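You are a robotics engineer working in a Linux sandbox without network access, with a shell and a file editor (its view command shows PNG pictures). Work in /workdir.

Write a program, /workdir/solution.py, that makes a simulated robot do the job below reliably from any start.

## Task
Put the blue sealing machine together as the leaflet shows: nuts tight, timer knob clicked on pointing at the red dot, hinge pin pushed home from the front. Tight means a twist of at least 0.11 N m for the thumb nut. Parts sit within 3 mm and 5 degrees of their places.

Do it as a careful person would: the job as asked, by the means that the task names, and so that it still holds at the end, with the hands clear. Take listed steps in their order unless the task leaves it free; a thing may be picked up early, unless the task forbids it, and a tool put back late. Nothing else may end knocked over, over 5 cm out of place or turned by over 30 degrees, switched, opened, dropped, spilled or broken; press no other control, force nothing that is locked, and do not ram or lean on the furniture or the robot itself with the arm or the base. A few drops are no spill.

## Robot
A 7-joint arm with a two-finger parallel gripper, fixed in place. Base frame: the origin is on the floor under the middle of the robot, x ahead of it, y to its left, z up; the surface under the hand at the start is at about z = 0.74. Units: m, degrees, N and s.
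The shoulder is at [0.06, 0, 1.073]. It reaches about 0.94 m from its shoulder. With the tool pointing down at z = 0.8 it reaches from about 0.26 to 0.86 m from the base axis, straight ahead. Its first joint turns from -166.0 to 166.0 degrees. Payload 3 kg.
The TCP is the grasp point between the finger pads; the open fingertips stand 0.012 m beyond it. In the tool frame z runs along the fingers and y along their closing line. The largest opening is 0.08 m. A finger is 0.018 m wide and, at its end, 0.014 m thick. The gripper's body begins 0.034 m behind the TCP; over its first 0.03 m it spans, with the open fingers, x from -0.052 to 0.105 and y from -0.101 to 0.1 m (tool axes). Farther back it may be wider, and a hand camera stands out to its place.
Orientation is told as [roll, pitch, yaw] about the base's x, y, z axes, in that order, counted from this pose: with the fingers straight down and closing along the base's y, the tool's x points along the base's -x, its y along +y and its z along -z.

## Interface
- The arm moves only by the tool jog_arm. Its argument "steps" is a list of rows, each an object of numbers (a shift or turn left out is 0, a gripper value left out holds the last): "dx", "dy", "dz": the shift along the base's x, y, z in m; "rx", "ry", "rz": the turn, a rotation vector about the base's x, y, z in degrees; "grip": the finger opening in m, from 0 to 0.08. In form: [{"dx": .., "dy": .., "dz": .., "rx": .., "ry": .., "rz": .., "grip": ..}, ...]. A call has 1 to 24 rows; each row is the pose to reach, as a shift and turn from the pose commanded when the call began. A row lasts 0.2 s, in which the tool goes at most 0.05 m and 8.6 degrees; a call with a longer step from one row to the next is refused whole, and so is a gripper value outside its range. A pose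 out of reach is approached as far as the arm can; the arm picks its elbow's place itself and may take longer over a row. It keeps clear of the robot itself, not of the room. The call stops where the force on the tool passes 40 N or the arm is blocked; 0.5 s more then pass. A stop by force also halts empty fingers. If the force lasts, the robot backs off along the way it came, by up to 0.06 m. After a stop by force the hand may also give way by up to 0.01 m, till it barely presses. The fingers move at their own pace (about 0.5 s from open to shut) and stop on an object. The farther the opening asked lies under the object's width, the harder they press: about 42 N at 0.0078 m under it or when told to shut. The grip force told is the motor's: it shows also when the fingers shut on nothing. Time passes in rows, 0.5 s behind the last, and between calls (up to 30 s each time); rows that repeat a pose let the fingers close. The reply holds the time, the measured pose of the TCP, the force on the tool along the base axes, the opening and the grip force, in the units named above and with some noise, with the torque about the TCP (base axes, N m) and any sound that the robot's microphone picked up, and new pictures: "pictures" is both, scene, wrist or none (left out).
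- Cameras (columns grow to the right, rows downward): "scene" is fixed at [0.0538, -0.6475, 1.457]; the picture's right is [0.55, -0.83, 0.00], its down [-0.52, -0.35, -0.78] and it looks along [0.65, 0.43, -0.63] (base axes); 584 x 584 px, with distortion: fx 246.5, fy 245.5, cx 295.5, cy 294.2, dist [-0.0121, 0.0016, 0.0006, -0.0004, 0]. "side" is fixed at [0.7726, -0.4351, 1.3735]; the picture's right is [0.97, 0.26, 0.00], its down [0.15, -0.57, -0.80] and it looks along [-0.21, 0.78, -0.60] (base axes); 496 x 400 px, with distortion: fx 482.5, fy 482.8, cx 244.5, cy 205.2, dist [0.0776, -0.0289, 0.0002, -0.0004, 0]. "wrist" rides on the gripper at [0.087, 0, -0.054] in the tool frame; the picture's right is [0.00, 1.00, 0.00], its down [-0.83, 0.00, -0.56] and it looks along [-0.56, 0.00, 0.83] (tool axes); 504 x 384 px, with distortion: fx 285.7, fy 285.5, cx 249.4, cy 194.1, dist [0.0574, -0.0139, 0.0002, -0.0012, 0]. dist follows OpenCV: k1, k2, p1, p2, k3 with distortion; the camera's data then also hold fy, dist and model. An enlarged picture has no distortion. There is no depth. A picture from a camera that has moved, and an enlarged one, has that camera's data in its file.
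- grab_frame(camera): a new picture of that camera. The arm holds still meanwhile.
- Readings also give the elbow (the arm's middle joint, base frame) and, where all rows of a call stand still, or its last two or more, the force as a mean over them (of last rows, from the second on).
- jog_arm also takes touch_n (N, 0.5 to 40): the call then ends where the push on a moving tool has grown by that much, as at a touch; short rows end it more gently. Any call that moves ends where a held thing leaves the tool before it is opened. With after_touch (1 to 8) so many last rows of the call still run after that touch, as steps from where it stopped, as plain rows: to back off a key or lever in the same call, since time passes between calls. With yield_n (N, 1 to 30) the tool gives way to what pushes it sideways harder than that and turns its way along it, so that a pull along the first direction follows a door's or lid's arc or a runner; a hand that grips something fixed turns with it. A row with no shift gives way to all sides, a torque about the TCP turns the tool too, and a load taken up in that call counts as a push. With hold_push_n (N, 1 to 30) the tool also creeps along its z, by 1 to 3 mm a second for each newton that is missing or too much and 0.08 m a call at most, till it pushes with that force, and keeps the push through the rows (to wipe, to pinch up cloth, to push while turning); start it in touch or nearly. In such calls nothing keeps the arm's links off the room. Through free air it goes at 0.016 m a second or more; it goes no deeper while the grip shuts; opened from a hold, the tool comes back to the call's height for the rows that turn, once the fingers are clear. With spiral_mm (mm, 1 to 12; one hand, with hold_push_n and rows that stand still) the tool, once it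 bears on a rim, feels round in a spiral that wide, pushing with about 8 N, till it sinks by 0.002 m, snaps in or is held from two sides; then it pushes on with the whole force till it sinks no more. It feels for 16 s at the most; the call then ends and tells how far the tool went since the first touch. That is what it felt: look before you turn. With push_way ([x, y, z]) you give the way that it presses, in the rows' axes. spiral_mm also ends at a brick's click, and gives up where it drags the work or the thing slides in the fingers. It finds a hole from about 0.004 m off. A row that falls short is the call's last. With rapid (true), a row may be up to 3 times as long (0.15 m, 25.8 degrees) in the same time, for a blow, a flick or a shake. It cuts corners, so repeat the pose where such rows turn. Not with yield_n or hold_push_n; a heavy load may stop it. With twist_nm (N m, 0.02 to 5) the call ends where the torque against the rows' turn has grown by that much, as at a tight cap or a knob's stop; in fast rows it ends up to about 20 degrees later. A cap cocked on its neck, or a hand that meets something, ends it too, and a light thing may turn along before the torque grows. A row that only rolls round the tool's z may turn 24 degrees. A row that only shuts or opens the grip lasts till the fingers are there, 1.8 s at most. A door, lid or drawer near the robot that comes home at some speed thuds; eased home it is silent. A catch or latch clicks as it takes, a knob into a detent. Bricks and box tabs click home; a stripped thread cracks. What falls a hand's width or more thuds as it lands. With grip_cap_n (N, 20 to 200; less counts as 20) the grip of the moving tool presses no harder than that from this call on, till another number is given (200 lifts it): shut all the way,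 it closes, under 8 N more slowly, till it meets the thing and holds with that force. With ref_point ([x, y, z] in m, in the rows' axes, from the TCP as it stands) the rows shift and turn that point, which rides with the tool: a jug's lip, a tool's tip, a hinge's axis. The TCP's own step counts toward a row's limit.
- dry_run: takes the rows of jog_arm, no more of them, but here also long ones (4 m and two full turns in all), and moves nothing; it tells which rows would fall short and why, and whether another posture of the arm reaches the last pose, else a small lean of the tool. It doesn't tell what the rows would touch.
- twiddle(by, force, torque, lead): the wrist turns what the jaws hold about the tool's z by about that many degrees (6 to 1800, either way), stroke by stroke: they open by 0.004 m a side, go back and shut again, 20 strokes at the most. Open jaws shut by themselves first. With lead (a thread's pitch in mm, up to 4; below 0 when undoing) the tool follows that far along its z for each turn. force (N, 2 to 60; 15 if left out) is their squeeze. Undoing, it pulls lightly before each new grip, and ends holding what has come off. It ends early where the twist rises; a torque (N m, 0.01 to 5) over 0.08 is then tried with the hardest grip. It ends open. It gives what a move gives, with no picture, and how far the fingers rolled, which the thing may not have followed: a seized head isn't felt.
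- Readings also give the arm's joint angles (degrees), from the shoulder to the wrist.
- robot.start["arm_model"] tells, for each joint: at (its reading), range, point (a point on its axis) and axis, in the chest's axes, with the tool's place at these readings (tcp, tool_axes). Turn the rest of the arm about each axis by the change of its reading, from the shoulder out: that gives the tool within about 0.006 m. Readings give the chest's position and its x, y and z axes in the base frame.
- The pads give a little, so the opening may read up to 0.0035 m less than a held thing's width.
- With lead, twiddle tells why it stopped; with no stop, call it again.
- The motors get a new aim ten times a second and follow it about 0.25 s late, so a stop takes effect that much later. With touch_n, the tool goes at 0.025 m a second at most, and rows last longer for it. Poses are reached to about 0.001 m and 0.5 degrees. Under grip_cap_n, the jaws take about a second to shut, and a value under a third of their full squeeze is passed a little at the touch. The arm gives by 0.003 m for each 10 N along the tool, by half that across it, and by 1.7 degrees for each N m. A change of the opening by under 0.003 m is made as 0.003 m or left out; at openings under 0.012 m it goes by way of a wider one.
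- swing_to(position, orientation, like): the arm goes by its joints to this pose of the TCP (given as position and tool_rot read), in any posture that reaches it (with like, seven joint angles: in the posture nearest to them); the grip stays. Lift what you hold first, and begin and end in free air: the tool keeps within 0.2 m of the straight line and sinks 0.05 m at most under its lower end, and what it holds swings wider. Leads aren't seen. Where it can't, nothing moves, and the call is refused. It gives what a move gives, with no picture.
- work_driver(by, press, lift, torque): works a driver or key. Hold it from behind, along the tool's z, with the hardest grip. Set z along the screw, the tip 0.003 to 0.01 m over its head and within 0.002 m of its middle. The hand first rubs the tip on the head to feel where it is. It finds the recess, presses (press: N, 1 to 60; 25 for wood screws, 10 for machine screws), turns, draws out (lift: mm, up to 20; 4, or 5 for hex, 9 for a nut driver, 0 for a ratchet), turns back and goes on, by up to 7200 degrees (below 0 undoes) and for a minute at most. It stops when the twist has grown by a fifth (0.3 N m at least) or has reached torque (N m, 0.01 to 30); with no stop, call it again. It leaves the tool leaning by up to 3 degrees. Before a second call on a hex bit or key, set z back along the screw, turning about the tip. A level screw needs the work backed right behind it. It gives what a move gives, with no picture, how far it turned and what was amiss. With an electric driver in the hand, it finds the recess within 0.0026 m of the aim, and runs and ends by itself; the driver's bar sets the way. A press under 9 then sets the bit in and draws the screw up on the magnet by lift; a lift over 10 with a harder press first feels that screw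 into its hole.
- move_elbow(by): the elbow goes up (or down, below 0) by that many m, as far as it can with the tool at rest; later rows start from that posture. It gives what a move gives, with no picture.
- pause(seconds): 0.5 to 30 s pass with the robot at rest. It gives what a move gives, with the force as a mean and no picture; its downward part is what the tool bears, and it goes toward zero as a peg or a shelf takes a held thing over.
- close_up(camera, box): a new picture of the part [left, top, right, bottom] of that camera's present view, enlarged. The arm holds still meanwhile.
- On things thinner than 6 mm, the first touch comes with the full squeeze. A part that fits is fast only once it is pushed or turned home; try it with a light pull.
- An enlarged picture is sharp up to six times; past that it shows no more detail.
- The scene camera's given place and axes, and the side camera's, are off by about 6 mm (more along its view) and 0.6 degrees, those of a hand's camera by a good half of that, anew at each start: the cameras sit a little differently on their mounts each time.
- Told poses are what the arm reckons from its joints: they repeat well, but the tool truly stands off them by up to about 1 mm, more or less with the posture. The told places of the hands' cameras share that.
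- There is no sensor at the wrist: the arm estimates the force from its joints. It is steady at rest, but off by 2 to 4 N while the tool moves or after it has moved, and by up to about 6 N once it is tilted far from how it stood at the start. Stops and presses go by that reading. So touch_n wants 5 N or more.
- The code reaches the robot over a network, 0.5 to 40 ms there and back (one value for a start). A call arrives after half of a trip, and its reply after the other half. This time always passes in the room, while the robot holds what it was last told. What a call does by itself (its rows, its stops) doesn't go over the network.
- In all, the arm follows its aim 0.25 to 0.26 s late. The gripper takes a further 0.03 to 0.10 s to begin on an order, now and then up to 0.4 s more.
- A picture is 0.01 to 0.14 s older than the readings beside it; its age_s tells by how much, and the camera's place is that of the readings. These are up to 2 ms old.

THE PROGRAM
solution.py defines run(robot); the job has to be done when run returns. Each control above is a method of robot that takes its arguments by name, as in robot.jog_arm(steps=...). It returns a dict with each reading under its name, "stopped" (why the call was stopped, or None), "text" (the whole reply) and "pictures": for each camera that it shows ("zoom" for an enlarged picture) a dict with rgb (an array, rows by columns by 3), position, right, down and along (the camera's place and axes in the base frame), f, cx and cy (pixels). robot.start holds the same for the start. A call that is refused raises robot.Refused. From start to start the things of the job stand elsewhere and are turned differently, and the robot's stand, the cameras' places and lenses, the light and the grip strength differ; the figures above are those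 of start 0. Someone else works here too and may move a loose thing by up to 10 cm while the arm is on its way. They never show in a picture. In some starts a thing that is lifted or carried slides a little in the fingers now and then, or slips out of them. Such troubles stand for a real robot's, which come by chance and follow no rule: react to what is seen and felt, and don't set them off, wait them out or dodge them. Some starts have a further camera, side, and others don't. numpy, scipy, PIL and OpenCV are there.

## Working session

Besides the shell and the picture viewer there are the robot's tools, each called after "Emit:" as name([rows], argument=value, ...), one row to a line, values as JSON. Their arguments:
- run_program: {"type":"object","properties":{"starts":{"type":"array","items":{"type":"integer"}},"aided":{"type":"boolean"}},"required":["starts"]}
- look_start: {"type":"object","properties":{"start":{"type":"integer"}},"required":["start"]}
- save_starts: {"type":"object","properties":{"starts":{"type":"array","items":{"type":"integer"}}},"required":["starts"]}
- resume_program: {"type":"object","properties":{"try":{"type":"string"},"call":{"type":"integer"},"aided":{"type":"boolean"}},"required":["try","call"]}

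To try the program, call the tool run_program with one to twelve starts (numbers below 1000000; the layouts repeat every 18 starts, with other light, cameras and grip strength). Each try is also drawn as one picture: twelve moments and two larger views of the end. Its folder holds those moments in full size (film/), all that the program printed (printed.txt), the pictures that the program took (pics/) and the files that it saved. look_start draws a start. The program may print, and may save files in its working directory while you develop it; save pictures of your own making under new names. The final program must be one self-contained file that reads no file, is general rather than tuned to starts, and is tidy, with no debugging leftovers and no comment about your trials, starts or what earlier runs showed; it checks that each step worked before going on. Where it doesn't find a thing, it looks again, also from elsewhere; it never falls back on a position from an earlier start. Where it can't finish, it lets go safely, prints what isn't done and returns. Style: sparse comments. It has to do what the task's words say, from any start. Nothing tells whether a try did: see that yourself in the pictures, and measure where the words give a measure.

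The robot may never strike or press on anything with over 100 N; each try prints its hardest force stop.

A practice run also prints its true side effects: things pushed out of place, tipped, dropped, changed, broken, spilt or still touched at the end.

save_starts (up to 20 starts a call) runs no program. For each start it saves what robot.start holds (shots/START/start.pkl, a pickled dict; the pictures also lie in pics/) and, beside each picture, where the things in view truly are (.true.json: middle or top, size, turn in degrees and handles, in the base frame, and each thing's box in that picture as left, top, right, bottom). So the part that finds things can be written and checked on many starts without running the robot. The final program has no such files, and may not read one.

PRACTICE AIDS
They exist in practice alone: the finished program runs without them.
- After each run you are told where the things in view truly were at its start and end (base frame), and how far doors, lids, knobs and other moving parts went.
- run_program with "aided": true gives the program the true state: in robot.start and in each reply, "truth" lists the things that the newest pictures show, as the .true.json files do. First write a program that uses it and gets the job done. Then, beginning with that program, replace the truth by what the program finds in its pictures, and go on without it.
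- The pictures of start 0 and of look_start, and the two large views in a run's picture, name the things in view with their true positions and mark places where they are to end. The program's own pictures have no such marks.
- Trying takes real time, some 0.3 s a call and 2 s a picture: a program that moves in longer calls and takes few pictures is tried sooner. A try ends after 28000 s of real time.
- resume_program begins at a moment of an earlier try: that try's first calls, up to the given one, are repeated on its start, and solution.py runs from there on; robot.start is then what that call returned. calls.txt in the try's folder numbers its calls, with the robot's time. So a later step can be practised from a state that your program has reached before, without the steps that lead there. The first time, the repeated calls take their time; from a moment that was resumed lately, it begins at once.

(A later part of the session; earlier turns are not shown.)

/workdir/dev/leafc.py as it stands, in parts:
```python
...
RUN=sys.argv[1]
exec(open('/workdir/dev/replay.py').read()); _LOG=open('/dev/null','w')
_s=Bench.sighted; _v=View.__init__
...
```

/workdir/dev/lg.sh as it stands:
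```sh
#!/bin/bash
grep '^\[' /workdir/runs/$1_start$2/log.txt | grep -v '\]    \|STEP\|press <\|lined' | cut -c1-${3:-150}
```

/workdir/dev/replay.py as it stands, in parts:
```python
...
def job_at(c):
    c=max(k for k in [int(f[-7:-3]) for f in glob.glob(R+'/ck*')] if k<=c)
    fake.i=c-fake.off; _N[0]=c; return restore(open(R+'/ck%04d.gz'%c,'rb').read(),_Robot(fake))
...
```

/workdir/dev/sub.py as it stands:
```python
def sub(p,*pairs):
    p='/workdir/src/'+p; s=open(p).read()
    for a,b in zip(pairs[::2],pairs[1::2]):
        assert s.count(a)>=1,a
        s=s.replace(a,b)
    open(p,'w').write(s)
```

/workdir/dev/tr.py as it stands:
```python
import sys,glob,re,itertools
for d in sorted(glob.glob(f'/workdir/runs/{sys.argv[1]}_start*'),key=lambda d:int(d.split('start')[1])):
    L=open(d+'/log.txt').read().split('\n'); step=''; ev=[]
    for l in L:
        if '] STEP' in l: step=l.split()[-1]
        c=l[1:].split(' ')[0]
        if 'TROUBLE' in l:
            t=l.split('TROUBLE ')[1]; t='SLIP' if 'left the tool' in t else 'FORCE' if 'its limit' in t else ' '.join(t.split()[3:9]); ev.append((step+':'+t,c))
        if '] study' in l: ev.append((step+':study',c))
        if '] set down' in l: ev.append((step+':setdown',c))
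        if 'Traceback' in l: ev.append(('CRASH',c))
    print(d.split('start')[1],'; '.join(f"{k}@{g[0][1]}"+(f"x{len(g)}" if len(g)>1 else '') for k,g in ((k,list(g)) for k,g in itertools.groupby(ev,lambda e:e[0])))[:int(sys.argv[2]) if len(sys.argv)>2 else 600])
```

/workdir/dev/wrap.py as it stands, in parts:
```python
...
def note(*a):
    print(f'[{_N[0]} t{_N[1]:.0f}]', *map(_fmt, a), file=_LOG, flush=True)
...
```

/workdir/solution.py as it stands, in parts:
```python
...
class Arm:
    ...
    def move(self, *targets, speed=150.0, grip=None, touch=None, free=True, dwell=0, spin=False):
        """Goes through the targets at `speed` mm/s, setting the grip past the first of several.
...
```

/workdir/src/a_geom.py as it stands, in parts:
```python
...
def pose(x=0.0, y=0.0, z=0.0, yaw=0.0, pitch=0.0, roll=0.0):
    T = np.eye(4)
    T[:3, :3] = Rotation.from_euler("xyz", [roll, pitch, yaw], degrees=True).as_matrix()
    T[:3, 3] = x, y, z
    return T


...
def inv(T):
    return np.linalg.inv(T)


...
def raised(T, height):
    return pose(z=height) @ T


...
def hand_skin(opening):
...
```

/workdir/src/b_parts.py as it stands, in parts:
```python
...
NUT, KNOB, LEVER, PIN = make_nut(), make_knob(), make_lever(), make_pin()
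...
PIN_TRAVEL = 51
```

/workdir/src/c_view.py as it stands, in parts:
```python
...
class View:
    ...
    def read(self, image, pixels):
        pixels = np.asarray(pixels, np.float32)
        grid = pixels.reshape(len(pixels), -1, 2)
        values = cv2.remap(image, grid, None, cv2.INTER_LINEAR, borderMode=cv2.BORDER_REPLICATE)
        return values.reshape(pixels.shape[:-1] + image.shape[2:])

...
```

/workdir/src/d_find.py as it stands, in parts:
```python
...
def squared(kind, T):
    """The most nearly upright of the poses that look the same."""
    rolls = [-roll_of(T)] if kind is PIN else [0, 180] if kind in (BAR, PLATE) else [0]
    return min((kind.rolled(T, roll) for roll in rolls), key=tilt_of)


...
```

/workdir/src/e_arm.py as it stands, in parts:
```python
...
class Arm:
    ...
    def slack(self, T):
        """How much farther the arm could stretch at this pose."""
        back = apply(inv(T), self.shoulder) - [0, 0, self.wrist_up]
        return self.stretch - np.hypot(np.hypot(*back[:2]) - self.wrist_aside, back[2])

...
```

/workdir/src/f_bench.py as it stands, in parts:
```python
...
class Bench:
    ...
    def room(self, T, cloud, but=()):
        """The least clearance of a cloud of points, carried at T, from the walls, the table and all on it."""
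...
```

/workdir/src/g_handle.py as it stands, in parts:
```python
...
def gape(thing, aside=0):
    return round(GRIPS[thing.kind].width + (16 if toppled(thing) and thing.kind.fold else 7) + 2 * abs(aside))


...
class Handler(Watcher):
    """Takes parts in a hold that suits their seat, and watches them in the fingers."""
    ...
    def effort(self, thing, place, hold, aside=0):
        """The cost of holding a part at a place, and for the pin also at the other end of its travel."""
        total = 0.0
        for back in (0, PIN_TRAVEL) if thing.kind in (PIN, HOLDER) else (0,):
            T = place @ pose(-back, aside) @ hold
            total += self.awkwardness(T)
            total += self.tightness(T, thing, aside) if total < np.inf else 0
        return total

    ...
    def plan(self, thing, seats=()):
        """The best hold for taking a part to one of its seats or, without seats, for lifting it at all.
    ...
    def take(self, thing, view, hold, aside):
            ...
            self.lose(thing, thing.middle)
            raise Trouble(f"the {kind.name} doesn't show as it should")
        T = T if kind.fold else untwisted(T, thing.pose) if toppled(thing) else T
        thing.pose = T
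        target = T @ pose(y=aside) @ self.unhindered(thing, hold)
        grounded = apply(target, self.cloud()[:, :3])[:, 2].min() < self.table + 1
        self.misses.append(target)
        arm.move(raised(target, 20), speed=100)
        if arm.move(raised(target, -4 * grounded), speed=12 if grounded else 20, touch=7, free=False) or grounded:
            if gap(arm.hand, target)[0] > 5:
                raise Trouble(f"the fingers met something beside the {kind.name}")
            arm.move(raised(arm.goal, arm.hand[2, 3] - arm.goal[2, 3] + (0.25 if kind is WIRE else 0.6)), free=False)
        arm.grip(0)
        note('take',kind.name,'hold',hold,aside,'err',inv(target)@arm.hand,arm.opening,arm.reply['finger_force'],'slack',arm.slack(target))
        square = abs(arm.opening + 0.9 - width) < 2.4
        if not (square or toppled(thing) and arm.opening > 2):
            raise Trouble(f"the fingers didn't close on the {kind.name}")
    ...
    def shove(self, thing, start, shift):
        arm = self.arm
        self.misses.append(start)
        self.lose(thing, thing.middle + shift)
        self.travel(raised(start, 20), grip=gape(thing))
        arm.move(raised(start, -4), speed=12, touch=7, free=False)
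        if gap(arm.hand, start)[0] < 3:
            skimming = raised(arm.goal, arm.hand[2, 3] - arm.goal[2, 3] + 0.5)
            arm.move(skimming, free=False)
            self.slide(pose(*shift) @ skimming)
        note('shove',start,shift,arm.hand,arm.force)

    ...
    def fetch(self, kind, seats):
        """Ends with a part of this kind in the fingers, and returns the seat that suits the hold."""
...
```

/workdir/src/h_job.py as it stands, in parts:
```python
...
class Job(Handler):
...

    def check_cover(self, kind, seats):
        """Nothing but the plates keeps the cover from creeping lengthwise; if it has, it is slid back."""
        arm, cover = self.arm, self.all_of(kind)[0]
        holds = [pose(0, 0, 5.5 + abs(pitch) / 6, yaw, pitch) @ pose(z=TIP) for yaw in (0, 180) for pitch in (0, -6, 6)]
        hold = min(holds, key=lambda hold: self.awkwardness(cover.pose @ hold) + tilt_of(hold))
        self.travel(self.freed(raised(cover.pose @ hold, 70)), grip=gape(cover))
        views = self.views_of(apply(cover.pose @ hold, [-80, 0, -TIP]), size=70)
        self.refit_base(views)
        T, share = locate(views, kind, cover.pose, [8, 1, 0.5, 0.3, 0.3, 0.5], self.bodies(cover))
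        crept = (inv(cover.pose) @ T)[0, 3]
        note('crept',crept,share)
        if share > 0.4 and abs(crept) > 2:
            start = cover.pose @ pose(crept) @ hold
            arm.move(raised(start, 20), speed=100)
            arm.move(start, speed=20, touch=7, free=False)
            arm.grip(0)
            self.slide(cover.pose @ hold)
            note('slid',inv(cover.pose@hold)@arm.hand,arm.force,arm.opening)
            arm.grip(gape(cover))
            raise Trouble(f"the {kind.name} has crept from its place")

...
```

```bash
cd /workdir; python dev/tr.py 045; cat runs/045*/printed.txt; grep -h "limit" runs/045_start120/replies.txt | cut -c1-200;  grep -oh "heard:[^|]*" runs/045_start*/replies.txt | sort | uniq -c; grep -l "thud" runs/04[45]_start*/replies.txt; grep "] lay -\?0.8" runs/045*/log.txt | cut -c1-140; grep -h crept runs/045*/log.txt | awk '{print $4}' | tr '\n' ' '
```

```text
112 
113 :study@32
114 :study@28; knob:study@675; arm:study@723
115 
116 pin:setdown@771x2
117 :study@51x3; bar:setdown@101; nut:setdown@250; arm:doesn't show as it should@755; arm:study@762; arm:setdown@770
120 :study@34; plate:setdown@148; plate:SLIP@162; plate:study@169x2; plate:FORCE@191; plate:setdown@201; nut:SLIP@481; nut:study@494; nut:setdown@504; nut:study@516
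121 arm:setdown@688
124 bar:setdown@30; plate:setdown@150
125 :study@51; bar:SLIP@60; bar:study@67; knob:doesn't show as it should@665; knob:study@674
127 
129 :study@44; arm:study@692; arm:doesn't show as it should@697; arm:study@704; arm:setdown@712
191 jog_arm {'touch_n': 7} 10 t: 307.1 | position: [0.6966, 0.3293, 0.7529] | tool_rot: [-0.1, 0.2, 72.1] | wrist_force: [1.7, 0.4, 1.5] | torque: [0.01, 0.19, -0.07] | grip_width: 0.0308 | finger_for
     11 heard: snap
      1 heard: snap 
      1 heard: thud 
runs/044_start109/replies.txt
runs/045_start120/replies.txt
runs/045_start120/log.txt:[136 t198] lay 0 8.60 <0.1 0.1 8.4|r-0.1 p-0.6 y0.1> [1.1 0.5 1.2] None
runs/045_start129/log.txt:[748 t985] lay 0.80 0.20 <0.8 0.6 0.2|r0.2 p0.1 y-0.1> [-0.6  0.9 -2.2] None
-0.28 0.00 0.47 -0.14 -0.26 -0.59 -0.57 -0.05 -0.45 0.14 0.68 0.78 
```

```bash
cd /workdir; for s in 117 125 129; do echo $s; dev/lg.sh 045 $s 135| awk -F'[[ ]' '$2>22 && $2<=70' | grep "cand\|study"; done; dev/lg.sh 045 116 170| awk -F'[[ ]' '$2>755'; dev/lg.sh 045 120 170| awk -F'[[ ]' '$2>155 && $2<205'; grep "^19[01] " runs/045_start120/replies.txt | sed 's/joint angles.*\] |//' | cut -c1-520
```

```text
117
[45 t100] candidate pin block <447.4 -19.0 768.0|r0.0 p-0.0 y-19.6> 0.70
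[51 t108] study pin block <446.9 -19.1 768.1|r-0.3 p0.0 y-19.4> [0.71, 0.71]
[55 t121] candidate thumb nut <802.6 30.7 740.3|r0.0 p0.0 y-0.0> 0.76
[61 t135] study thumb nut <802.7 30.1 740.8|r-0.0 p0.1 y-0.3> [0.94, 0.35, 0.22, 0.94, 0.34, 0.28, 0.34]
125
[45 t100] candidate pin block <437.6 14.4 768.2|r-0.0 p-0.0 y-6.7> 0.59
[51 t109] study pin block <437.4 14.4 768.0|r-0.6 p-0.1 y-6.5> [0.63, 0.63]
[63 t130] candidate insulating bar <619.3 504.3 752.7|r0.0 p-0.0 y21.0> 0.91
[67 t139] study insulating bar <619.3 504.1 752.5|r-0.3 p-0.1 y20.9> [0.88, 0.88, 0.54]
129
[38 t103] candidate timer knob <889.9 -30.4 741.2|r0.0 p0.0 y0.0> 0.55
[44 t116] study timer knob <890.3 -30.2 740.8|r0.0 p0.4 y-171.6> [0.71, 0.26, 0.14, 0.72, 0.26, 0.1, 0.28]
[757 t940] lay 0 0.20 <-0.3 -0.0 0.2|r-0.4 p-0.1 y0.1> [ 0.7 -1.1 -2.3] None
[761 t942] INSPECT pressing arm <-0.4 0.3 -0.0|r-0.0 p-0.1 y0.1> 0.81
[764 t950] confirm pin block <548.2 74.9 767.8|r-0.0 p0.0 y-11.2> 0.86 <548.3 74.9 767.6|r-0.0 p0.0 y-11.2> 0.85
[770 t957] take pin block hold <-12.0 -0.0 4.5|r0.0 p-12.0 y0.0> 0 err <0.7 0.1 0.3|r0.1 p0.1 y-0.3> 14.70 34.20 slack 344.54
[771 t959] drawn [ 0.1 -1.  -2.6]
[771 t959] set down <499.3 141.8 755.3|r0.0 p-4.4 y17.6> <509.4 145.0 748.9|r0.0 p7.5 y17.9>
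[778 t969] confirm hinge pin <510.5 143.2 748.8|r0.0 p7.5 y18.5> 0.74
[784 t975] take hinge pin hold <-12.0 0.0 4.5|r0.0 p-12.0 y0.0> 0 err <0.3 -0.1 0.1|r0.1 p0.3 y-0.2> 14.70 34.00 slack 342.23
[784 t975] set down <499.0 141.7 755.0|r0.2 p-4.2 y17.7> <509.4 145.0 748.9|r-0.0 p7.5 y17.9>
[791 t984] confirm hinge pin <511.7 141.6 748.9|r0.0 p7.5 y19.4> 0.61
[797 t990] take hinge pin hold <-12.0 0.0 4.5|r-0.0 p-12.0 y0.0> 0 err <-0.1 0.0 -0.3|r0.1 p-0.1 y-0.0> 14.70 34.30 slack 341.88
[810 t1002] pin in 0 <-16.8 -0.2 -0.2|r0.1 p-0.1 y-0.1> [-1.1  0.4 -0.9]
[814 t1010] touch <767.7 410.8 832.0|r0.1 p-10.7 y-7.7> [ 0.4 -1.  -0.3]
[815 t1012] pushed <-25.1 0.8 4.4|r0.2 p-10.6 y-0.1> [-1.   0.4  0.2] True
[819 t1014] INSPECT hinge pin <0.2 0.2 -0.0|r0.0 p0.0 y0.3> 0.95
[821 t1017] end 2336.88 101.35
[161 t234] take clamp plate hold <6.0 -0.0 10.2|r0.0 p0.0 y180.0> 0 err <0.5 0.0 0.9|r-0.0 p-0.0 y0.2> 22.80 38.30 slack 113.85
[162 t237] TROUBLE stopped in row 14: the held thing left the tool; the commanded pose is now the measured one
[165 t244] candidate clamp plate <659.8 219.3 741.6|r-0.0 p-0.0 y72.1> 0.89
[169 t252] study clamp plate <659.9 219.5 742.0|r2.7 p0.2 y72.1> [0.91, 0.89, 0.81, 0.89]
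[171 t256] confirm clamp plate <659.8 219.3 741.8|r0.0 p0.2 y72.1> 0.75 <659.8 219.3 741.7|r0.0 p0.2 y72.1> 0.75
[177 t280] shove <622.9 112.0 754.0|r0.0 p12.0 y162.1> [15.35 47.59  0.  ] <638.0 159.9 754.8|r0.1 p12.1 y162.3> [ 0.8 -0.9  1. ]
[180 t287] candidate clamp plate <674.1 263.9 741.5|r0.0 p-0.0 y72.2> 0.71
[184 t295] study clamp plate <674.0 263.7 742.0|r2.9 p-0.1 y72.2> [0.85, 0.89, 0.65, 0.82]
[186 t299] confirm clamp plate <674.3 263.7 741.9|r0.0 p-0.1 y72.3> 0.76 <674.4 263.7 741.7|r0.0 p-0.1 y72.3> 0.77
[191 t307] TROUBLE stopped in row 10: the force on the tool passed its limit at 40 N (the readings are from after the stop); the commanded pose is now the measured one
[194 t314] confirm clamp plate <674.2 264.0 741.6|r-0.0 p0.3 y72.2> 0.74 <674.1 264.0 741.7|r-0.0 p0.3 y72.1> 0.73
[201 t326] take clamp plate hold <69.0 -0.0 10.6|r-0.0 p0.0 y-0.0> 0 err <-0.3 -0.2 1.0|r0.1 p0.3 y-0.1> 22.80 38.30 slack 80.08
[201 t326] set down <654.1 467.5 753.1|r0.1 p0.3 y38.2> <600.0 425.0 741.3|r0.0 p0.0 y38.2>
190 jog_arm {} 1 t: 304.8 | position: [0.6969, 0.3295, 0.7719] | tool_rot: [-0.1, 0.2, 72.1] | wrist_force: [0.1, -0.1, 0.9] | torque: [0.06, 0.0, 0.07] | grip_width: 0.031 | finger_force: 0.2 |  joints allow a turn about the tool's z of: [180.0, -190.0]
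191 jog_arm {'touch_n': 7} 10 t: 307.1 | position: [0.6966, 0.3293, 0.7529] | tool_rot: [-0.1, 0.2, 72.1] | wrist_force: [1.7, 0.4, 1.5] | torque: [0.01, 0.19, -0.07] | grip_width: 0.0308 | finger_force: 0.0 |  stops so far: 1, the hardest at 40 N | stopped in row 10: the force on the tool passed its limit at 40 N (the readings are from after the stop); the commanded pose is now the measured one
```

```bash
cd /workdir; cat > /tmp/t1.py <<'E'
import sys
RUN='045_start116'
exec(open('/workdir/dev/replay.py').read())
job=job_at(761); seats=job.steps[0][2]
class Done(Exception): pass
_t=Handler.take
def tk(s,thing,view,hold,aside):
    note('plan direct',s.plan(thing,seats) is not None); rep(s,thing,inv(squared(PIN,inv(hold))))
    _t(s,thing,view,hold,aside); rep(s,s.held,inv(s.in_hand))
    if _N[0]>790: raise Done
def rep(s,thing,hold):
    for back in (0,PIN_TRAVEL):
        T=s.base.pose@seats[0]@pose(-back)@hold; c=hand_skin(gape(thing)); b=c[:,3]>3
        note('hold',hold,back,'slack',s.arm.slack(T),'room',s.room(T,c[b],[thing]),s.room(raised(T,.8),c[~b],[thing]))
Handler.take=tk
try: job.fetch(PIN,seats)
except Done: pass
E
python /tmp/t1.py | grep -v '\]    ' | cut -c1-150
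```

```text
[764 t950] confirm pin block <548.2 74.9 767.8|r-0.0 p0.0 y-11.2> 0.86 <548.3 74.9 767.6|r-0.0 p0.0 y-11.2> 0.85
[764 t950] plan direct True
[764 t950] hold <-12.0 -0.0 4.5|r-0.0 p-12.0 y0.0> 0 slack 9.93 room 22.86 0.21
[764 t950] hold <-12.0 -0.0 4.5|r-0.0 p-12.0 y0.0> 51 slack 49.26 room 36.02 39.00
[770 t957] take pin block hold <-12.0 -0.0 4.5|r0.0 p-12.0 y0.0> 0 err <0.7 0.1 0.3|r0.1 p0.1 y-0.3> 14.70 34.20 slack 344.54
[771 t959] drawn [ 0.1 -1.  -2.6]
[771 t959] hold <-11.4 0.1 4.9|r0.1 p-11.9 y-0.3> 0 slack 9.07 room 23.28 -0.44
[771 t959] hold <-11.4 0.1 4.9|r0.1 p-11.9 y-0.3> 51 slack 48.42 room 35.74 39.07
[771 t959] set down <499.3 141.8 755.3|r0.0 p-4.4 y17.6> <509.4 145.0 748.9|r0.0 p7.5 y17.9>
[778 t969] confirm hinge pin <510.5 143.2 748.8|r0.0 p7.5 y18.5> 0.74
[778 t969] plan direct True
[778 t969] hold <-12.0 0.0 4.5|r-0.0 p-12.0 y0.0> 0 slack 9.93 room 22.86 0.21
[778 t969] hold <-12.0 0.0 4.5|r-0.0 p-12.0 y0.0> 51 slack 49.26 room 36.02 39.00
[784 t975] take hinge pin hold <-12.0 0.0 4.5|r0.0 p-12.0 y0.0> 0 err <0.3 -0.1 0.1|r0.1 p0.3 y-0.2> 14.70 34.00 slack 342.23
[784 t975] hold <-11.7 0.1 4.6|r0.2 p-11.7 y-0.2> 0 slack 9.31 room 22.92 -0.09
[784 t975] hold <-11.7 0.1 4.6|r0.2 p-11.7 y-0.2> 51 slack 48.68 room 35.47 39.06
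[784 t975] set down <499.0 141.7 755.0|r0.2 p-4.2 y17.7> <509.4 145.0 748.9|r-0.0 p7.5 y17.9>
[791 t984] confirm hinge pin <511.7 141.6 748.9|r0.0 p7.5 y19.4> 0.61
[791 t984] plan direct True
[791 t984] hold <-12.0 0.0 4.5|r0.0 p-12.0 y0.0> 0 slack 9.93 room 22.86 0.21
[791 t984] hold <-12.0 0.0 4.5|r0.0 p-12.0 y0.0> 51 slack 49.26 room 36.02 39.00
[797 t990] take hinge pin hold <-12.0 0.0 4.5|r-0.0 p-12.0 y0.0> 0 err <-0.1 0.0 -0.3|r0.1 p-0.1 y-0.0> 14.70 34.30 slack 341.88
[797 t990] hold <-12.0 -0.0 4.2|r0.1 p-12.1 y-0.0> 0 slack 10.37 room 22.50 0.20
[797 t990] hold <-12.0 -0.0 4.2|r0.1 p-12.1 y-0.0> 51 slack 49.70 room 36.09 39.01
```

```bash
cd /workdir; python - <<'E'
exec(open('dev/sub.py').read())
sub('g_handle.py','''        total = 0.0
        for back in (0, PIN_TRAVEL) if''','''        total, leeway = 0.0, 3 if thing is self.held else 0
        for back in (leeway, PIN_TRAVEL) if''','speed=12 if grounded else 20','speed=8 if grounded else 20','arm.move(raised(start, -4), speed=12,','arm.move(raised(start, -4), speed=8,')
sub('h_job.py','def check_cover(self, kind, seats):','def check_cover(self, kind, _):')
E
python dev/final.py; cp solution.py /workdir/dev/final_046.py; tail -14 solution.py
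```

```text
2029 lines; longest 120
        if not self.inspect(self.begun, seat, 1.3):
            raise Trouble(f"the {kind.name} isn't home")


def run(robot):
    job = Job(robot)
    try:
        job.assemble()
    except (Trouble, robot.Refused) as trouble:
        print(f"Gave up: {trouble}. Not fitted: {', '.join(kind.name for kind, _, seats in job.steps if seats)}.")
    try:
        job.withdraw()
    except Trouble as trouble:
        print(f"Could not withdraw: {trouble}.")
```

Emit:
run_program(starts=[200,201,202,203,204,205,206,207,208,209,210,211], aided=false)

```text
start 200: the program ran to its end; ended at 1011 s after 777 calls; force stops 0; side effects: none; picture: runs/046_start200/film.png
truly, at the start (base frame, m): sealer base middle [0.446, 0.659, 0.788], turned -48.0 degrees; insulating bar middle [0.132, 0.749, 0.754], turned 48.0 degrees; heating wire middle [0.2, 0.688, 0.753], turned 48.0 degrees; wire cover middle [0.167, 0.718, 0.756], turned 48.0 degrees; clamp plate middle [0.101, 0.778, 0.753], turned 48.0 degrees; clamp plate middle [0.23, 0.661, 0.753], turned 48.0 degrees; pressing arm middle [0.295, 0.504, 0.755], turned -165.0 degrees; hinge pin middle [0.508, 0.438, 0.767], turned -66.0 degrees; thumb nut middle [0.425, 0.448, 0.747], turned 140.0 degrees; thumb nut middle [0.571, 0.372, 0.747], turned 155.0 degrees; thumb nut middle [0.667, 0.583, 0.747], turned 104.0 degrees; thumb nut middle [0.621, 0.597, 0.747], turned -119.0 degrees; timer knob middle [0.67, 0.511, 0.748], turned 34.0 degrees
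truly, at the end (base frame, m): sealer base middle [0.442, 0.654, 0.788], turned -51.0 degrees; insulating bar middle [0.455, 0.638, 0.8], turned 129.0 degrees; heating wire middle [0.455, 0.639, 0.804], turned 130.0 degrees; wire cover middle [0.454, 0.638, 0.802], turned 129.0 degrees; clamp plate middle [0.435, 0.622, 0.801], turned 129.0 degrees; clamp plate middle [0.474, 0.655, 0.801], turned 129.0 degrees; pressing arm middle [0.45, 0.645, 0.822], turned -51.0 degrees; hinge pin middle [0.359, 0.748, 0.825], turned -51.0 degrees; thumb nut middle [0.51, 0.612, 0.81], turned 167.0 degrees; thumb nut middle [0.4, 0.665, 0.81], turned 137.0 degrees; thumb nut middle [0.47, 0.58, 0.81], turned 122.0 degrees; thumb nut middle [0.44, 0.697, 0.81], turned -102.0 degrees; timer knob middle [0.503, 0.534, 0.807], turned -50.0 degrees; parts rest middle [0.166, 0.719, 0.746], turned -42.0 degrees; sealer leaflet middle [0.545, 0.875, 0.873], turned -53.0 degrees; pin block middle [0.508, 0.438, 0.761], turned -66.0 degrees

start 201: the program ran to its end; ended at 1051 s after 808 calls; force stops 0; side effects: none; picture: runs/046_start201/film.png
truly, at the start (base frame, m): sealer base middle [0.491, 0.127, 0.788], turned 84.0 degrees; insulating bar middle [0.652, 0.52, 0.754], turned -14.0 degrees; heating wire middle [0.629, 0.431, 0.753], turned -14.0 degrees; wire cover middle [0.64, 0.475, 0.756], turned -14.0 degrees; clamp plate middle [0.663, 0.561, 0.753], turned -14.0 degrees; clamp plate middle [0.619, 0.392, 0.753], turned -14.0 degrees; pressing arm middle [0.753, 0.168, 0.755], turned -111.0 degrees; hinge pin middle [0.615, 0.004, 0.767], turned -72.0 degrees; thumb nut middle [0.654, 0.08, 0.747], turned 65.0 degrees; thumb nut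 middle [0.687, -0.069, 0.747], turned 78.0 degrees; thumb nut middle [0.737, -0.012, 0.747], turned 21.0 degrees; thumb nut middle [0.855, -0.072, 0.747], turned 123.0 degrees; timer knob middle [0.891, -0.029, 0.748], turned -171.0 degrees; tartlet insert middle [0.575, -0.216, 0.751], turned -91.0 degrees; short divider middle [0.65, -0.216, 0.759], turned -90.0 degrees; pin block middle [0.616, 0.004, 0.761], turned -72.0 degrees
truly, at the end (base frame, m): sealer base middle [0.491, 0.127, 0.788], turned 83.0 degrees; insulating bar middle [0.493, 0.147, 0.8], turned 83.0 degrees; heating wire middle [0.493, 0.147, 0.804], turned 83.0 degrees; wire cover middle [0.493, 0.148, 0.802], turned 83.0 degrees; clamp plate middle [0.519, 0.144, 0.801], turned 83.0 degrees; clamp plate middle [0.468, 0.15, 0.801], turned 83.0 degrees; pressing arm middle [0.491, 0.139, 0.822], turned 83.0 degrees; hinge pin middle [0.48, 0.003, 0.825], turned 83.0 degrees; thumb nut middle [0.474, 0.205, 0.81], turned 31.0 degrees; thumb nut middle [0.512, 0.09, 0.81], turned 68.0 degrees; thumb nut middle [0.461, 0.096, 0.81], turned -17.0 degrees; thumb nut middle [0.525, 0.199, 0.81], turned 116.0 degrees; timer knob middle [0.535, 0.254, 0.807], turned 84.0 degrees; pin block middle [0.616, 0.004, 0.761], turned -72.0 degrees; tartlet insert middle [0.575, -0.216, 0.751], turned -91.0 degrees; short divider middle [0.65, -0.216, 0.759], turned -90.0 degrees

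start 202: the program ran to its end; ended at 844 s after 715 calls; force stops 0; side effects: none; picture: runs/046_start202/film.png
truly, at the start (base frame, m): sealer base middle [0.709, 0.1, 0.788], turned -91.0 degrees; insulating bar middle [0.667, 0.455, 0.754], turned 16.0 degrees; heating wire middle [0.692, 0.368, 0.753], turned 16.0 degrees; wire cover middle [0.679, 0.411, 0.756], turned 16.0 degrees; clamp plate middle [0.656, 0.497, 0.753], turned 16.0 degrees; clamp plate middle [0.703, 0.328, 0.753], turned 16.0 degrees; pressing arm middle [0.513, 0.088, 0.755], turned -131.0 degrees; hinge pin middle [0.593, -0.178, 0.767], turned -69.0 degrees; thumb nut middle [0.628, -0.109, 0.747], turned 96.0 degrees; thumb nut middle [0.575, -0.119, 0.747], turned 93.0 degrees; thumb nut middle [0.866, -0.073, 0.747], turned 99.0 degrees; thumb nut middle [0.756, -0.139, 0.747], turned 92.0 degrees; timer knob middle [0.907, -0.072, 0.748], turned -72.0 degrees; pin block middle [0.594, -0.179, 0.761], turned -69.0 degrees
truly, at the end (base frame, m): sealer base middle [0.705, 0.1, 0.788], turned -91.0 degrees; insulating bar middle [0.704, 0.08, 0.8], turned 89.0 degrees; heating wire middle [0.704, 0.08, 0.804], turned -91.0 degrees; wire cover middle [0.704, 0.08, 0.802], turned 89.0 degrees; clamp plate middle [0.679, 0.08, 0.801], turned 89.0 degrees; clamp plate middle [0.73, 0.079, 0.801], turned -91.0 degrees; pressing arm middle [0.705, 0.088, 0.822], turned -91.0 degrees; hinge pin middle [0.703, 0.224, 0.825], turned -91.0 degrees; thumb nut middle [0.68, 0.135, 0.81], turned 95.0 degrees; thumb nut middle [0.729, 0.024, 0.81], turned 161.0 degrees; thumb nut middle [0.678, 0.025, 0.81], turned 84.0 degrees; thumb nut middle [0.731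, 0.134, 0.81], turned 48.0 degrees; timer knob middle [0.674, -0.031, 0.807], turned -92.0 degrees; parts rest middle [0.679, 0.412, 0.746], turned -74.0 degrees; sealer leaflet middle [0.926, 0.219, 0.873], turned -85.0 degrees; pin block middle [0.593, -0.178, 0.761], turned -69.0 degrees

start 203: the program ran to its end; ended at 847 s after 730 calls; force stops 0; side effects: none; picture: runs/046_start203/film.png
truly, at the start (base frame, m): sealer base middle [0.744, 0.34, 0.788], turned -90.0 degrees; insulating bar middle [0.561, 0.641, 0.754], turned -10.0 degrees; heating wire middle [0.545, 0.552, 0.753], turned -10.0 degrees; wire cover middle [0.553, 0.596, 0.756], turned -10.0 degrees; clamp plate middle [0.568, 0.684, 0.753], turned -10.0 degrees; clamp plate middle [0.538, 0.511, 0.753], turned -10.0 degrees; pressing arm middle [0.523, 0.291, 0.755], turned 143.0 degrees; hinge pin middle [0.53, 0.13, 0.767], turned -102.0 degrees; thumb nut middle [0.61, 0.141, 0.747], turned 164.0 degrees; thumb nut middle [0.591, 0.06, 0.747], turned 100.0 degrees; thumb nut middle [0.804, 0.147, 0.747], turned 110.0 degrees; thumb nut middle [0.653, 0.07, 0.747], turned 84.0 degrees; timer knob middle [0.727, 0.139, 0.748], turned -65.0 degrees; pin block middle [0.53, 0.129, 0.761], turned -102.0 degrees; tartlet insert middle [0.525, -0.066, 0.751], turned -91.0 degrees; short divider middle [0.6, -0.066, 0.759], turned -90.0 degrees
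truly, at the end (base frame, m): sealer base middle [0.743, 0.34, 0.788], turned -91.0 degrees; insulating bar middle [0.741, 0.32, 0.8], turned 89.0 degrees; heating wire middle [0.741, 0.32, 0.804], turned 89.0 degrees; wire cover middle [0.741, 0.32, 0.802], turned -91.0 degrees; clamp plate middle [0.717, 0.32, 0.801], turned 89.0 degrees; clamp plate middle [0.767, 0.319, 0.801], turned 89.0 degrees; pressing arm middle [0.743, 0.328, 0.822], turned -91.0 degrees; hinge pin middle [0.741, 0.465, 0.825], turned -91.0 degrees; thumb nut middle [0.718, 0.375, 0.81], turned 139.0 degrees; thumb nut middle [0.766, 0.264, 0.81], turned 113.0 degrees; thumb nut middle [0.715, 0.265, 0.81], turned 144.0 degrees; thumb nut middle [0.769, 0.374, 0.81], turned 76.0 degrees; timer knob middle [0.71, 0.21, 0.807], turned -91.0 degrees; sealer leaflet middle [0.916, 0.395, 0.873], turned -86.0 degrees; parts rest middle [0.553, 0.597, 0.746], turned -100.0 degrees; pin block middle [0.53, 0.13, 0.761], turned -103.0 degrees

start 204: the program ran to its end; ended at 1012 s after 810 calls; force stops 0; side effects: none; picture: runs/046_start204/film.png
truly, at the start (base frame, m): sealer base middle [0.758, 0.059, 0.788], turned -89.0 degrees; insulating bar middle [0.735, 0.402, 0.754], turned -23.0 degrees; heating wire middle [0.7, 0.318, 0.753], turned -23.0 degrees; wire cover middle [0.718, 0.36, 0.756], turned -23.0 degrees; clamp plate middle [0.752, 0.442, 0.753], turned -23.0 degrees; clamp plate middle [0.684, 0.28, 0.753], turned -23.0 degrees; pressing arm middle [0.582, 0.055, 0.755], turned -80.0 degrees; hinge pin middle [0.526, -0.192, 0.767], turned -81.0 degrees; thumb nut middle [0.647, -0.16, 0.747], turned 109.0 degrees; thumb nut middle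 [0.743, -0.134, 0.747], turned 102.0 degrees; thumb nut middle [0.604, -0.144, 0.747], turned 23.0 degrees; thumb nut middle [0.67, -0.099, 0.747], turned -153.0 degrees; timer knob middle [0.819, -0.189, 0.748], turned -16.0 degrees
truly, at the end (base frame, m): sealer base middle [0.757, 0.059, 0.788], turned -90.0 degrees; insulating bar middle [0.757, 0.04, 0.8], turned 91.0 degrees; heating wire middle [0.757, 0.039, 0.804], turned 90.0 degrees; wire cover middle [0.757, 0.039, 0.802], turned 90.0 degrees; clamp plate middle [0.732, 0.039, 0.801], turned 90.0 degrees; clamp plate middle [0.783, 0.04, 0.801], turned 90.0 degrees; pressing arm middle [0.758, 0.047, 0.822], turned -90.0 degrees; hinge pin middle [0.752, 0.184, 0.825], turned -90.0 degrees; thumb nut middle [0.732, 0.094, 0.81], turned 112.0 degrees; thumb nut middle [0.732, -0.016, 0.81], turned -174.0 degrees; thumb nut middle [0.783, -0.016, 0.81], turned 8.0 degrees; thumb nut middle [0.783, 0.094, 0.81], turned -162.0 degrees; timer knob middle [0.729, -0.072, 0.807], turned -90.0 degrees; parts rest middle [0.718, 0.361, 0.746], turned -113.0 degrees; sealer leaflet middle [0.925, 0.061, 0.873], turned -90.0 degrees; pin block middle [0.527, -0.192, 0.761], turned -81.0 degrees

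start 205: the program ran to its end; ended at 1016 s after 841 calls; force stops 0; side effects: none; picture: runs/046_start205/film.png
truly, at the start (base frame, m): sealer base middle [0.782, 0.079, 0.788], turned -89.0 degrees; insulating bar middle [0.679, 0.445, 0.754], turned 0.0 degrees; heating wire middle [0.679, 0.354, 0.753], turned 0.0 degrees; wire cover middle [0.679, 0.399, 0.756], turned 0.0 degrees; clamp plate middle [0.68, 0.488, 0.753], turned 0.0 degrees; clamp plate middle [0.679, 0.313, 0.753], turned 0.0 degrees; pressing arm middle [0.603, 0.085, 0.755], turned -69.0 degrees; hinge pin middle [0.578, -0.148, 0.767], turned -113.0 degrees; thumb nut middle [0.674, -0.111, 0.747], turned 99.0 degrees; thumb nut middle [0.719, -0.213, 0.747], turned 93.0 degrees; thumb nut middle [0.722, -0.104, 0.747], turned -110.0 degrees; thumb nut middle [0.667, -0.149, 0.747], turned 136.0 degrees; timer knob middle [0.828, -0.133, 0.748], turned 178.0 degrees; pin block middle [0.579, -0.149, 0.761], turned -113.0 degrees
truly, at the end (base frame, m): sealer base middle [0.784, 0.078, 0.788], turned -90.0 degrees; insulating bar middle [0.785, 0.058, 0.8], turned 90.0 degrees; heating wire middle [0.785, 0.058, 0.804], turned 90.0 degrees; wire cover middle [0.785, 0.058, 0.802], turned 90.0 degrees; clamp plate middle [0.76, 0.058, 0.801], turned 90.0 degrees; clamp plate middle [0.81, 0.058, 0.801], turned -90.0 degrees; pressing arm middle [0.785, 0.066, 0.822], turned -90.0 degrees; hinge pin middle [0.779, 0.203, 0.825], turned -90.0 degrees; thumb nut middle [0.81, 0.003, 0.81], turned 69.0 degrees; thumb nut middle [0.759, 0.003, 0.81], turned 67.0 degrees; thumb nut middle [0.809, 0.113, 0.81], turned -17.0 degrees; thumb nut middle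 [0.758, 0.113, 0.81], turned 126.0 degrees; timer knob middle [0.756, -0.053, 0.807], turned -89.0 degrees; parts rest middle [0.687, 0.402, 0.746], turned -88.0 degrees; sealer leaflet middle [0.968, 0.136, 0.873], turned -89.0 degrees; pin block middle [0.579, -0.149, 0.761], turned -113.0 degrees

start 206: the program ran to its end; ended at 1374 s after 941 calls; force stops 0; side effects: none; picture: runs/046_start206/film.png
truly, at the start (base frame, m): sealer base middle [0.799, 0.281, 0.788], turned -97.0 degrees; insulating bar middle [0.609, 0.618, 0.754], turned 4.0 degrees; heating wire middle [0.615, 0.527, 0.753], turned 4.0 degrees; wire cover middle [0.612, 0.572, 0.756], turned 4.0 degrees; clamp plate middle [0.606, 0.661, 0.753], turned 4.0 degrees; clamp plate middle [0.618, 0.487, 0.753], turned 4.0 degrees; pressing arm middle [0.637, 0.286, 0.755], turned -70.0 degrees; hinge pin middle [0.564, 0.074, 0.767], turned -101.0 degrees; thumb nut middle [0.665, 0.098, 0.747], turned 92.0 degrees; thumb nut middle [0.682, -0.025, 0.747], turned 137.0 degrees; thumb nut middle [0.723, 0.076, 0.747], turned 102.0 degrees; thumb nut middle [0.626, 0.106, 0.747], turned 103.0 degrees; timer knob middle [0.822, 0.041, 0.748], turned -9.0 degrees
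truly, at the end (base frame, m): sealer base middle [0.793, 0.281, 0.788], turned -98.0 degrees; insulating bar middle [0.79, 0.261, 0.8], turned 82.0 degrees; heating wire middle [0.79, 0.262, 0.804], turned 82.0 degrees; wire cover middle [0.79, 0.262, 0.802], turned 82.0 degrees; clamp plate middle [0.765, 0.264, 0.801], turned 82.0 degrees; clamp plate middle [0.815, 0.257, 0.801], turned 82.0 degrees; pressing arm middle [0.528, 0.152, 0.755], turned 11.0 degrees; hinge pin middle [0.564, 0.074, 0.767], turned -101.0 degrees; thumb nut middle [0.773, 0.319, 0.81], turned 55.0 degrees; thumb nut middle [0.823, 0.312, 0.81], turned 148.0 degrees; thumb nut middle [0.758, 0.21, 0.81], turned 72.0 degrees; thumb nut middle [0.808, 0.203, 0.81], turned 75.0 degrees; timer knob middle [0.746, 0.155, 0.807], turned -96.0 degrees
Gave up: no pressing arm is to be seen. Not fitted: pressing arm, hinge pin.

start 207: the program ran to its end; ended at 1016 s after 836 calls; force stops 0; side effects: none; picture: runs/046_start207/film.png
truly, at the start (base frame, m): sealer base middle [0.698, 0.146, 0.788], turned -76.0 degrees; insulating bar middle [0.623, 0.508, 0.754], turned -16.0 degrees; heating wire middle [0.597, 0.421, 0.753], turned -16.0 degrees; wire cover middle [0.61, 0.464, 0.756], turned -16.0 degrees; clamp plate middle [0.635, 0.55, 0.753], turned -16.0 degrees; clamp plate middle [0.586, 0.382, 0.753], turned -16.0 degrees; pressing arm middle [0.538, 0.13, 0.755], turned -93.0 degrees; hinge pin middle [0.461, -0.023, 0.767], turned -109.0 degrees; thumb nut middle [0.595, -0.027, 0.747], turned 80.0 degrees; thumb nut middle [0.596, -0.089, 0.747], turned -95.0 degrees; thumb nut middle [0.802, 0.032, 0.747], turned 90.0 degrees; thumb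 nut middle [0.632, -0.085, 0.747], turned 83.0 degrees; timer knob middle [0.779, -0.129, 0.748], turned 132.0 degrees; parts rest middle [0.61, 0.465, 0.746], turned -106.0 degrees
truly, at the end (base frame, m): sealer base middle [0.698, 0.146, 0.788], turned -76.0 degrees; insulating bar middle [0.703, 0.126, 0.8], turned 104.0 degrees; heating wire middle [0.704, 0.126, 0.804], turned 104.0 degrees; wire cover middle [0.703, 0.127, 0.802], turned 104.0 degrees; clamp plate middle [0.679, 0.12, 0.801], turned 104.0 degrees; clamp plate middle [0.728, 0.133, 0.801], turned 104.0 degrees; pressing arm middle [0.702, 0.135, 0.822], turned -76.0 degrees; hinge pin middle [0.664, 0.267, 0.825], turned -76.0 degrees; thumb nut middle [0.665, 0.174, 0.81], turned 58.0 degrees; thumb nut middle [0.715, 0.186, 0.81], turned -104.0 degrees; thumb nut middle [0.741, 0.079, 0.81], turned 79.0 degrees; thumb nut middle [0.691, 0.067, 0.81], turned 75.0 degrees; timer knob middle [0.701, 0.012, 0.807], turned -76.0 degrees; parts rest middle [0.61, 0.465, 0.746], turned -106.0 degrees; pin block middle [0.461, -0.022, 0.761], turned -109.0 degrees; sealer leaflet middle [0.923, 0.169, 0.873], turned -90.0 degrees

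start 208: the program ran to its end; ended at 905 s after 751 calls; force stops 0; side effects: none; picture: runs/046_start208/film.png
truly, at the start (base frame, m): sealer base middle [0.794, 0.183, 0.788], turned -97.0 degrees; insulating bar middle [0.642, 0.549, 0.754], turned 5.0 degrees; heating wire middle [0.651, 0.458, 0.753], turned 5.0 degrees; wire cover middle [0.646, 0.503, 0.756], turned 5.0 degrees; clamp plate middle [0.639, 0.592, 0.753], turned 5.0 degrees; clamp plate middle [0.654, 0.417, 0.753], turned 5.0 degrees; pressing arm middle [0.531, 0.234, 0.755], turned -138.0 degrees; hinge pin middle [0.495, 0.053, 0.767], turned -57.0 degrees; thumb nut middle [0.698, 0.11, 0.747], turned 67.0 degrees; thumb nut middle [0.62, -0.066, 0.747], turned 64.0 degrees; thumb nut middle [0.704, 0.062, 0.747], turned 94.0 degrees; thumb nut middle [0.608, -0.011, 0.747], turned 76.0 degrees; timer knob middle [0.79, -0.028, 0.748], turned -17.0 degrees; pin block middle [0.495, 0.053, 0.761], turned -57.0 degrees
truly, at the end (base frame, m): sealer base middle [0.792, 0.183, 0.788], turned -97.0 degrees; insulating bar middle [0.789, 0.164, 0.8], turned 83.0 degrees; heating wire middle [0.789, 0.164, 0.804], turned 83.0 degrees; wire cover middle [0.789, 0.165, 0.802], turned 83.0 degrees; clamp plate middle [0.765, 0.167, 0.801], turned 83.0 degrees; clamp plate middle [0.815, 0.16, 0.801], turned 83.0 degrees; pressing arm middle [0.791, 0.172, 0.822], turned -97.0 degrees; hinge pin middle [0.803, 0.308, 0.825], turned -97.0 degrees; thumb nut middle [0.757, 0.112, 0.81], turned 68.0 degrees; thumb nut middle [0.771, 0.221, 0.81], turned 51.0 degrees; thumb nut middle [0.822, 0.215, 0.81], turned 5.0 degrees; thumb nut middle [0.808, 0.106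, 0.81], turned 50.0 degrees; timer knob middle [0.747, 0.057, 0.807], turned -96.0 degrees; sealer leaflet middle [0.971, 0.201, 0.873], turned -89.0 degrees; parts rest middle [0.646, 0.504, 0.746], turned -85.0 degrees; pin block middle [0.495, 0.053, 0.761], turned -57.0 degrees

start 209: the program ran to its end; ended at 899 s after 752 calls; force stops 0; side effects: none; picture: runs/046_start209/film.png
truly, at the start (base frame, m): sealer base middle [0.798, -0.021, 0.788], turned -91.0 degrees; insulating bar middle [0.782, 0.363, 0.754], turned -7.0 degrees; heating wire middle [0.771, 0.273, 0.753], turned -7.0 degrees; wire cover middle [0.777, 0.317, 0.756], turned -7.0 degrees; clamp plate middle [0.787, 0.406, 0.753], turned -7.0 degrees; clamp plate middle [0.766, 0.232, 0.753], turned -7.0 degrees; pressing arm middle [0.624, -0.034, 0.755], turned -93.0 degrees; hinge pin middle [0.504, -0.139, 0.767], turned -83.0 degrees; thumb nut middle [0.678, -0.176, 0.747], turned 74.0 degrees; thumb nut middle [0.66, -0.274, 0.747], turned 88.0 degrees; thumb nut middle [0.835, -0.201, 0.747], turned 78.0 degrees; thumb nut middle [0.711, -0.304, 0.747], turned 125.0 degrees; timer knob middle [0.73, -0.246, 0.748], turned 150.0 degrees; pin block middle [0.504, -0.14, 0.761], turned -83.0 degrees; tartlet insert middle [0.575, -0.416, 0.751], turned -91.0 degrees
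truly, at the end (base frame, m): sealer base middle [0.796, -0.022, 0.788], turned -91.0 degrees; insulating bar middle [0.795, -0.042, 0.8], turned 89.0 degrees; heating wire middle [0.796, -0.042, 0.804], turned 89.0 degrees; wire cover middle [0.796, -0.041, 0.802], turned 89.0 degrees; clamp plate middle [0.771, -0.042, 0.801], turned 89.0 degrees; clamp plate middle [0.822, -0.043, 0.801], turned 89.0 degrees; pressing arm middle [0.796, -0.033, 0.822], turned -91.0 degrees; hinge pin middle [0.794, 0.103, 0.825], turned -91.0 degrees; thumb nut middle [0.82, -0.097, 0.81], turned 44.0 degrees; thumb nut middle [0.772, 0.014, 0.81], turned 78.0 degrees; thumb nut middle [0.769, -0.096, 0.81], turned 31.0 degrees; thumb nut middle [0.823, 0.013, 0.81], turned 113.0 degrees; timer knob middle [0.764, -0.152, 0.807], turned -90.0 degrees; sealer leaflet middle [0.972, -0.003, 0.873], turned -90.0 degrees; parts rest middle [0.777, 0.319, 0.746], turned -97.0 degrees; pin block middle [0.504, -0.139, 0.761], turned -83.0 degrees

start 210: the program ran to its end; ended at 983 s after 821 calls; force stops 0; side effects: none; picture: runs/046_start210/film.png
truly, at the start (base frame, m): sealer base middle [0.735, 0.113, 0.788], turned -93.0 degrees; insulating bar middle [0.732, 0.486, 0.754], turned -22.0 degrees; heating wire middle [0.697, 0.402, 0.753], turned -22.0 degrees; wire cover middle [0.714, 0.443, 0.756], turned -22.0 degrees; clamp plate middle [0.748, 0.525, 0.753], turned -22.0 degrees; clamp plate middle [0.682, 0.364, 0.753], turned -22.0 degrees; pressing arm middle [0.497, 0.192, 0.755], turned -150.0 degrees; hinge pin middle [0.515, -0.019, 0.767], turned -112.0 degrees; thumb nut middle [0.586, -0.005, 0.747], turned 93.0 degrees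; thumb nut middle [0.508, -0.095, 0.747], turned 78.0 degrees; thumb nut middle [0.629, -0.099, 0.747], turned 93.0 degrees; thumb nut middle [0.815, -0.065, 0.747], turned 79.0 degrees; timer knob middle [0.737, -0.1, 0.748], turned 9.0 degrees; pin block middle [0.515, -0.019, 0.761], turned -112.0 degrees
truly, at the end (base frame, m): sealer base middle [0.736, 0.113, 0.788], turned -93.0 degrees; insulating bar middle [0.735, 0.094, 0.8], turned -93.0 degrees; heating wire middle [0.735, 0.093, 0.804], turned 87.0 degrees; wire cover middle [0.735, 0.094, 0.802], turned 87.0 degrees; clamp plate middle [0.71, 0.094, 0.801], turned 87.0 degrees; clamp plate middle [0.76, 0.091, 0.801], turned 87.0 degrees; pressing arm middle [0.735, 0.102, 0.822], turned -93.0 degrees; hinge pin middle [0.738, 0.238, 0.825], turned -93.0 degrees; thumb nut middle [0.712, 0.149, 0.81], turned 68.0 degrees; thumb nut middle [0.757, 0.037, 0.81], turned 11.0 degrees; thumb nut middle [0.763, 0.147, 0.81], turned 81.0 degrees; thumb nut middle [0.707, 0.04, 0.81], turned 65.0 degrees; timer knob middle [0.7, -0.016, 0.807], turned -92.0 degrees; sealer leaflet middle [0.924, 0.173, 0.873], turned -91.0 degrees; parts rest middle [0.715, 0.444, 0.746], turned -112.0 degrees; pin block middle [0.515, -0.019, 0.761], turned -112.0 degrees

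start 211: the program ran to its end; ended at 877 s after 746 calls; force stops 0; side effects: none; picture: runs/046_start211/film.png
truly, at the start (base frame, m): sealer base middle [0.711, 0.101, 0.788], turned 80.0 degrees; insulating bar middle [0.672, 0.457, 0.754], turned 7.0 degrees; heating wire middle [0.683, 0.366, 0.753], turned 7.0 degrees; wire cover middle [0.677, 0.411, 0.756], turned 7.0 degrees; clamp plate middle [0.666, 0.499, 0.753], turned 7.0 degrees; clamp plate middle [0.688, 0.326, 0.753], turned 7.0 degrees; pressing arm middle [0.567, 0.075, 0.755], turned 95.0 degrees; hinge pin middle [0.542, -0.139, 0.767], turned -113.0 degrees; thumb nut middle [0.687, -0.093, 0.747], turned 98.0 degrees; thumb nut middle [0.799, -0.179, 0.747], turned 98.0 degrees; thumb nut middle [0.739, -0.096, 0.747], turned 60.0 degrees; thumb nut middle [0.711, -0.208, 0.747], turned 120.0 degrees; timer knob middle [0.83, -0.134, 0.748], turned -11.0 degrees; tartlet insert middle [0.575, -0.316, 0.751], turned -91.0 degrees; short divider middle [0.65, -0.316, 0.759], turned -90.0 degrees; pin block middle [0.542, -0.139, 0.761], turned -113.0 degrees
truly, at the end (base frame, m): sealer base middle [0.708, 0.102, 0.788], turned 81.0 degrees; insulating bar middle [0.711, 0.122, 0.8], turned 81.0 degrees; heating wire middle [0.711, 0.121, 0.804], turned 81.0 degrees; wire cover middle [0.71, 0.121, 0.802], turned 81.0 degrees; clamp plate middle [0.735, 0.117, 0.801], turned 81.0 degrees; clamp plate middle [0.685, 0.125, 0.801], turned 81.0 degrees; pressing arm middle [0.71, 0.113, 0.822], turned 81.0 degrees; hinge pin middle [0.693, -0.023, 0.825], turned 81.0 degrees; thumb nut middle [0.694, 0.18, 0.81], turned 28.0 degrees; thumb nut middle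 [0.745, 0.172, 0.81], turned 84.0 degrees; thumb nut middle [0.677, 0.071, 0.81], turned 149.0 degrees; thumb nut middle [0.727, 0.063, 0.81], turned 95.0 degrees; timer knob middle [0.757, 0.226, 0.807], turned 81.0 degrees; pin block middle [0.542, -0.139, 0.761], turned -113.0 degrees; sealer leaflet middle [0.947, 0.135, 0.873], turned -91.0 degrees; short divider middle [0.65, -0.316, 0.759], turned -90.0 degrees
```

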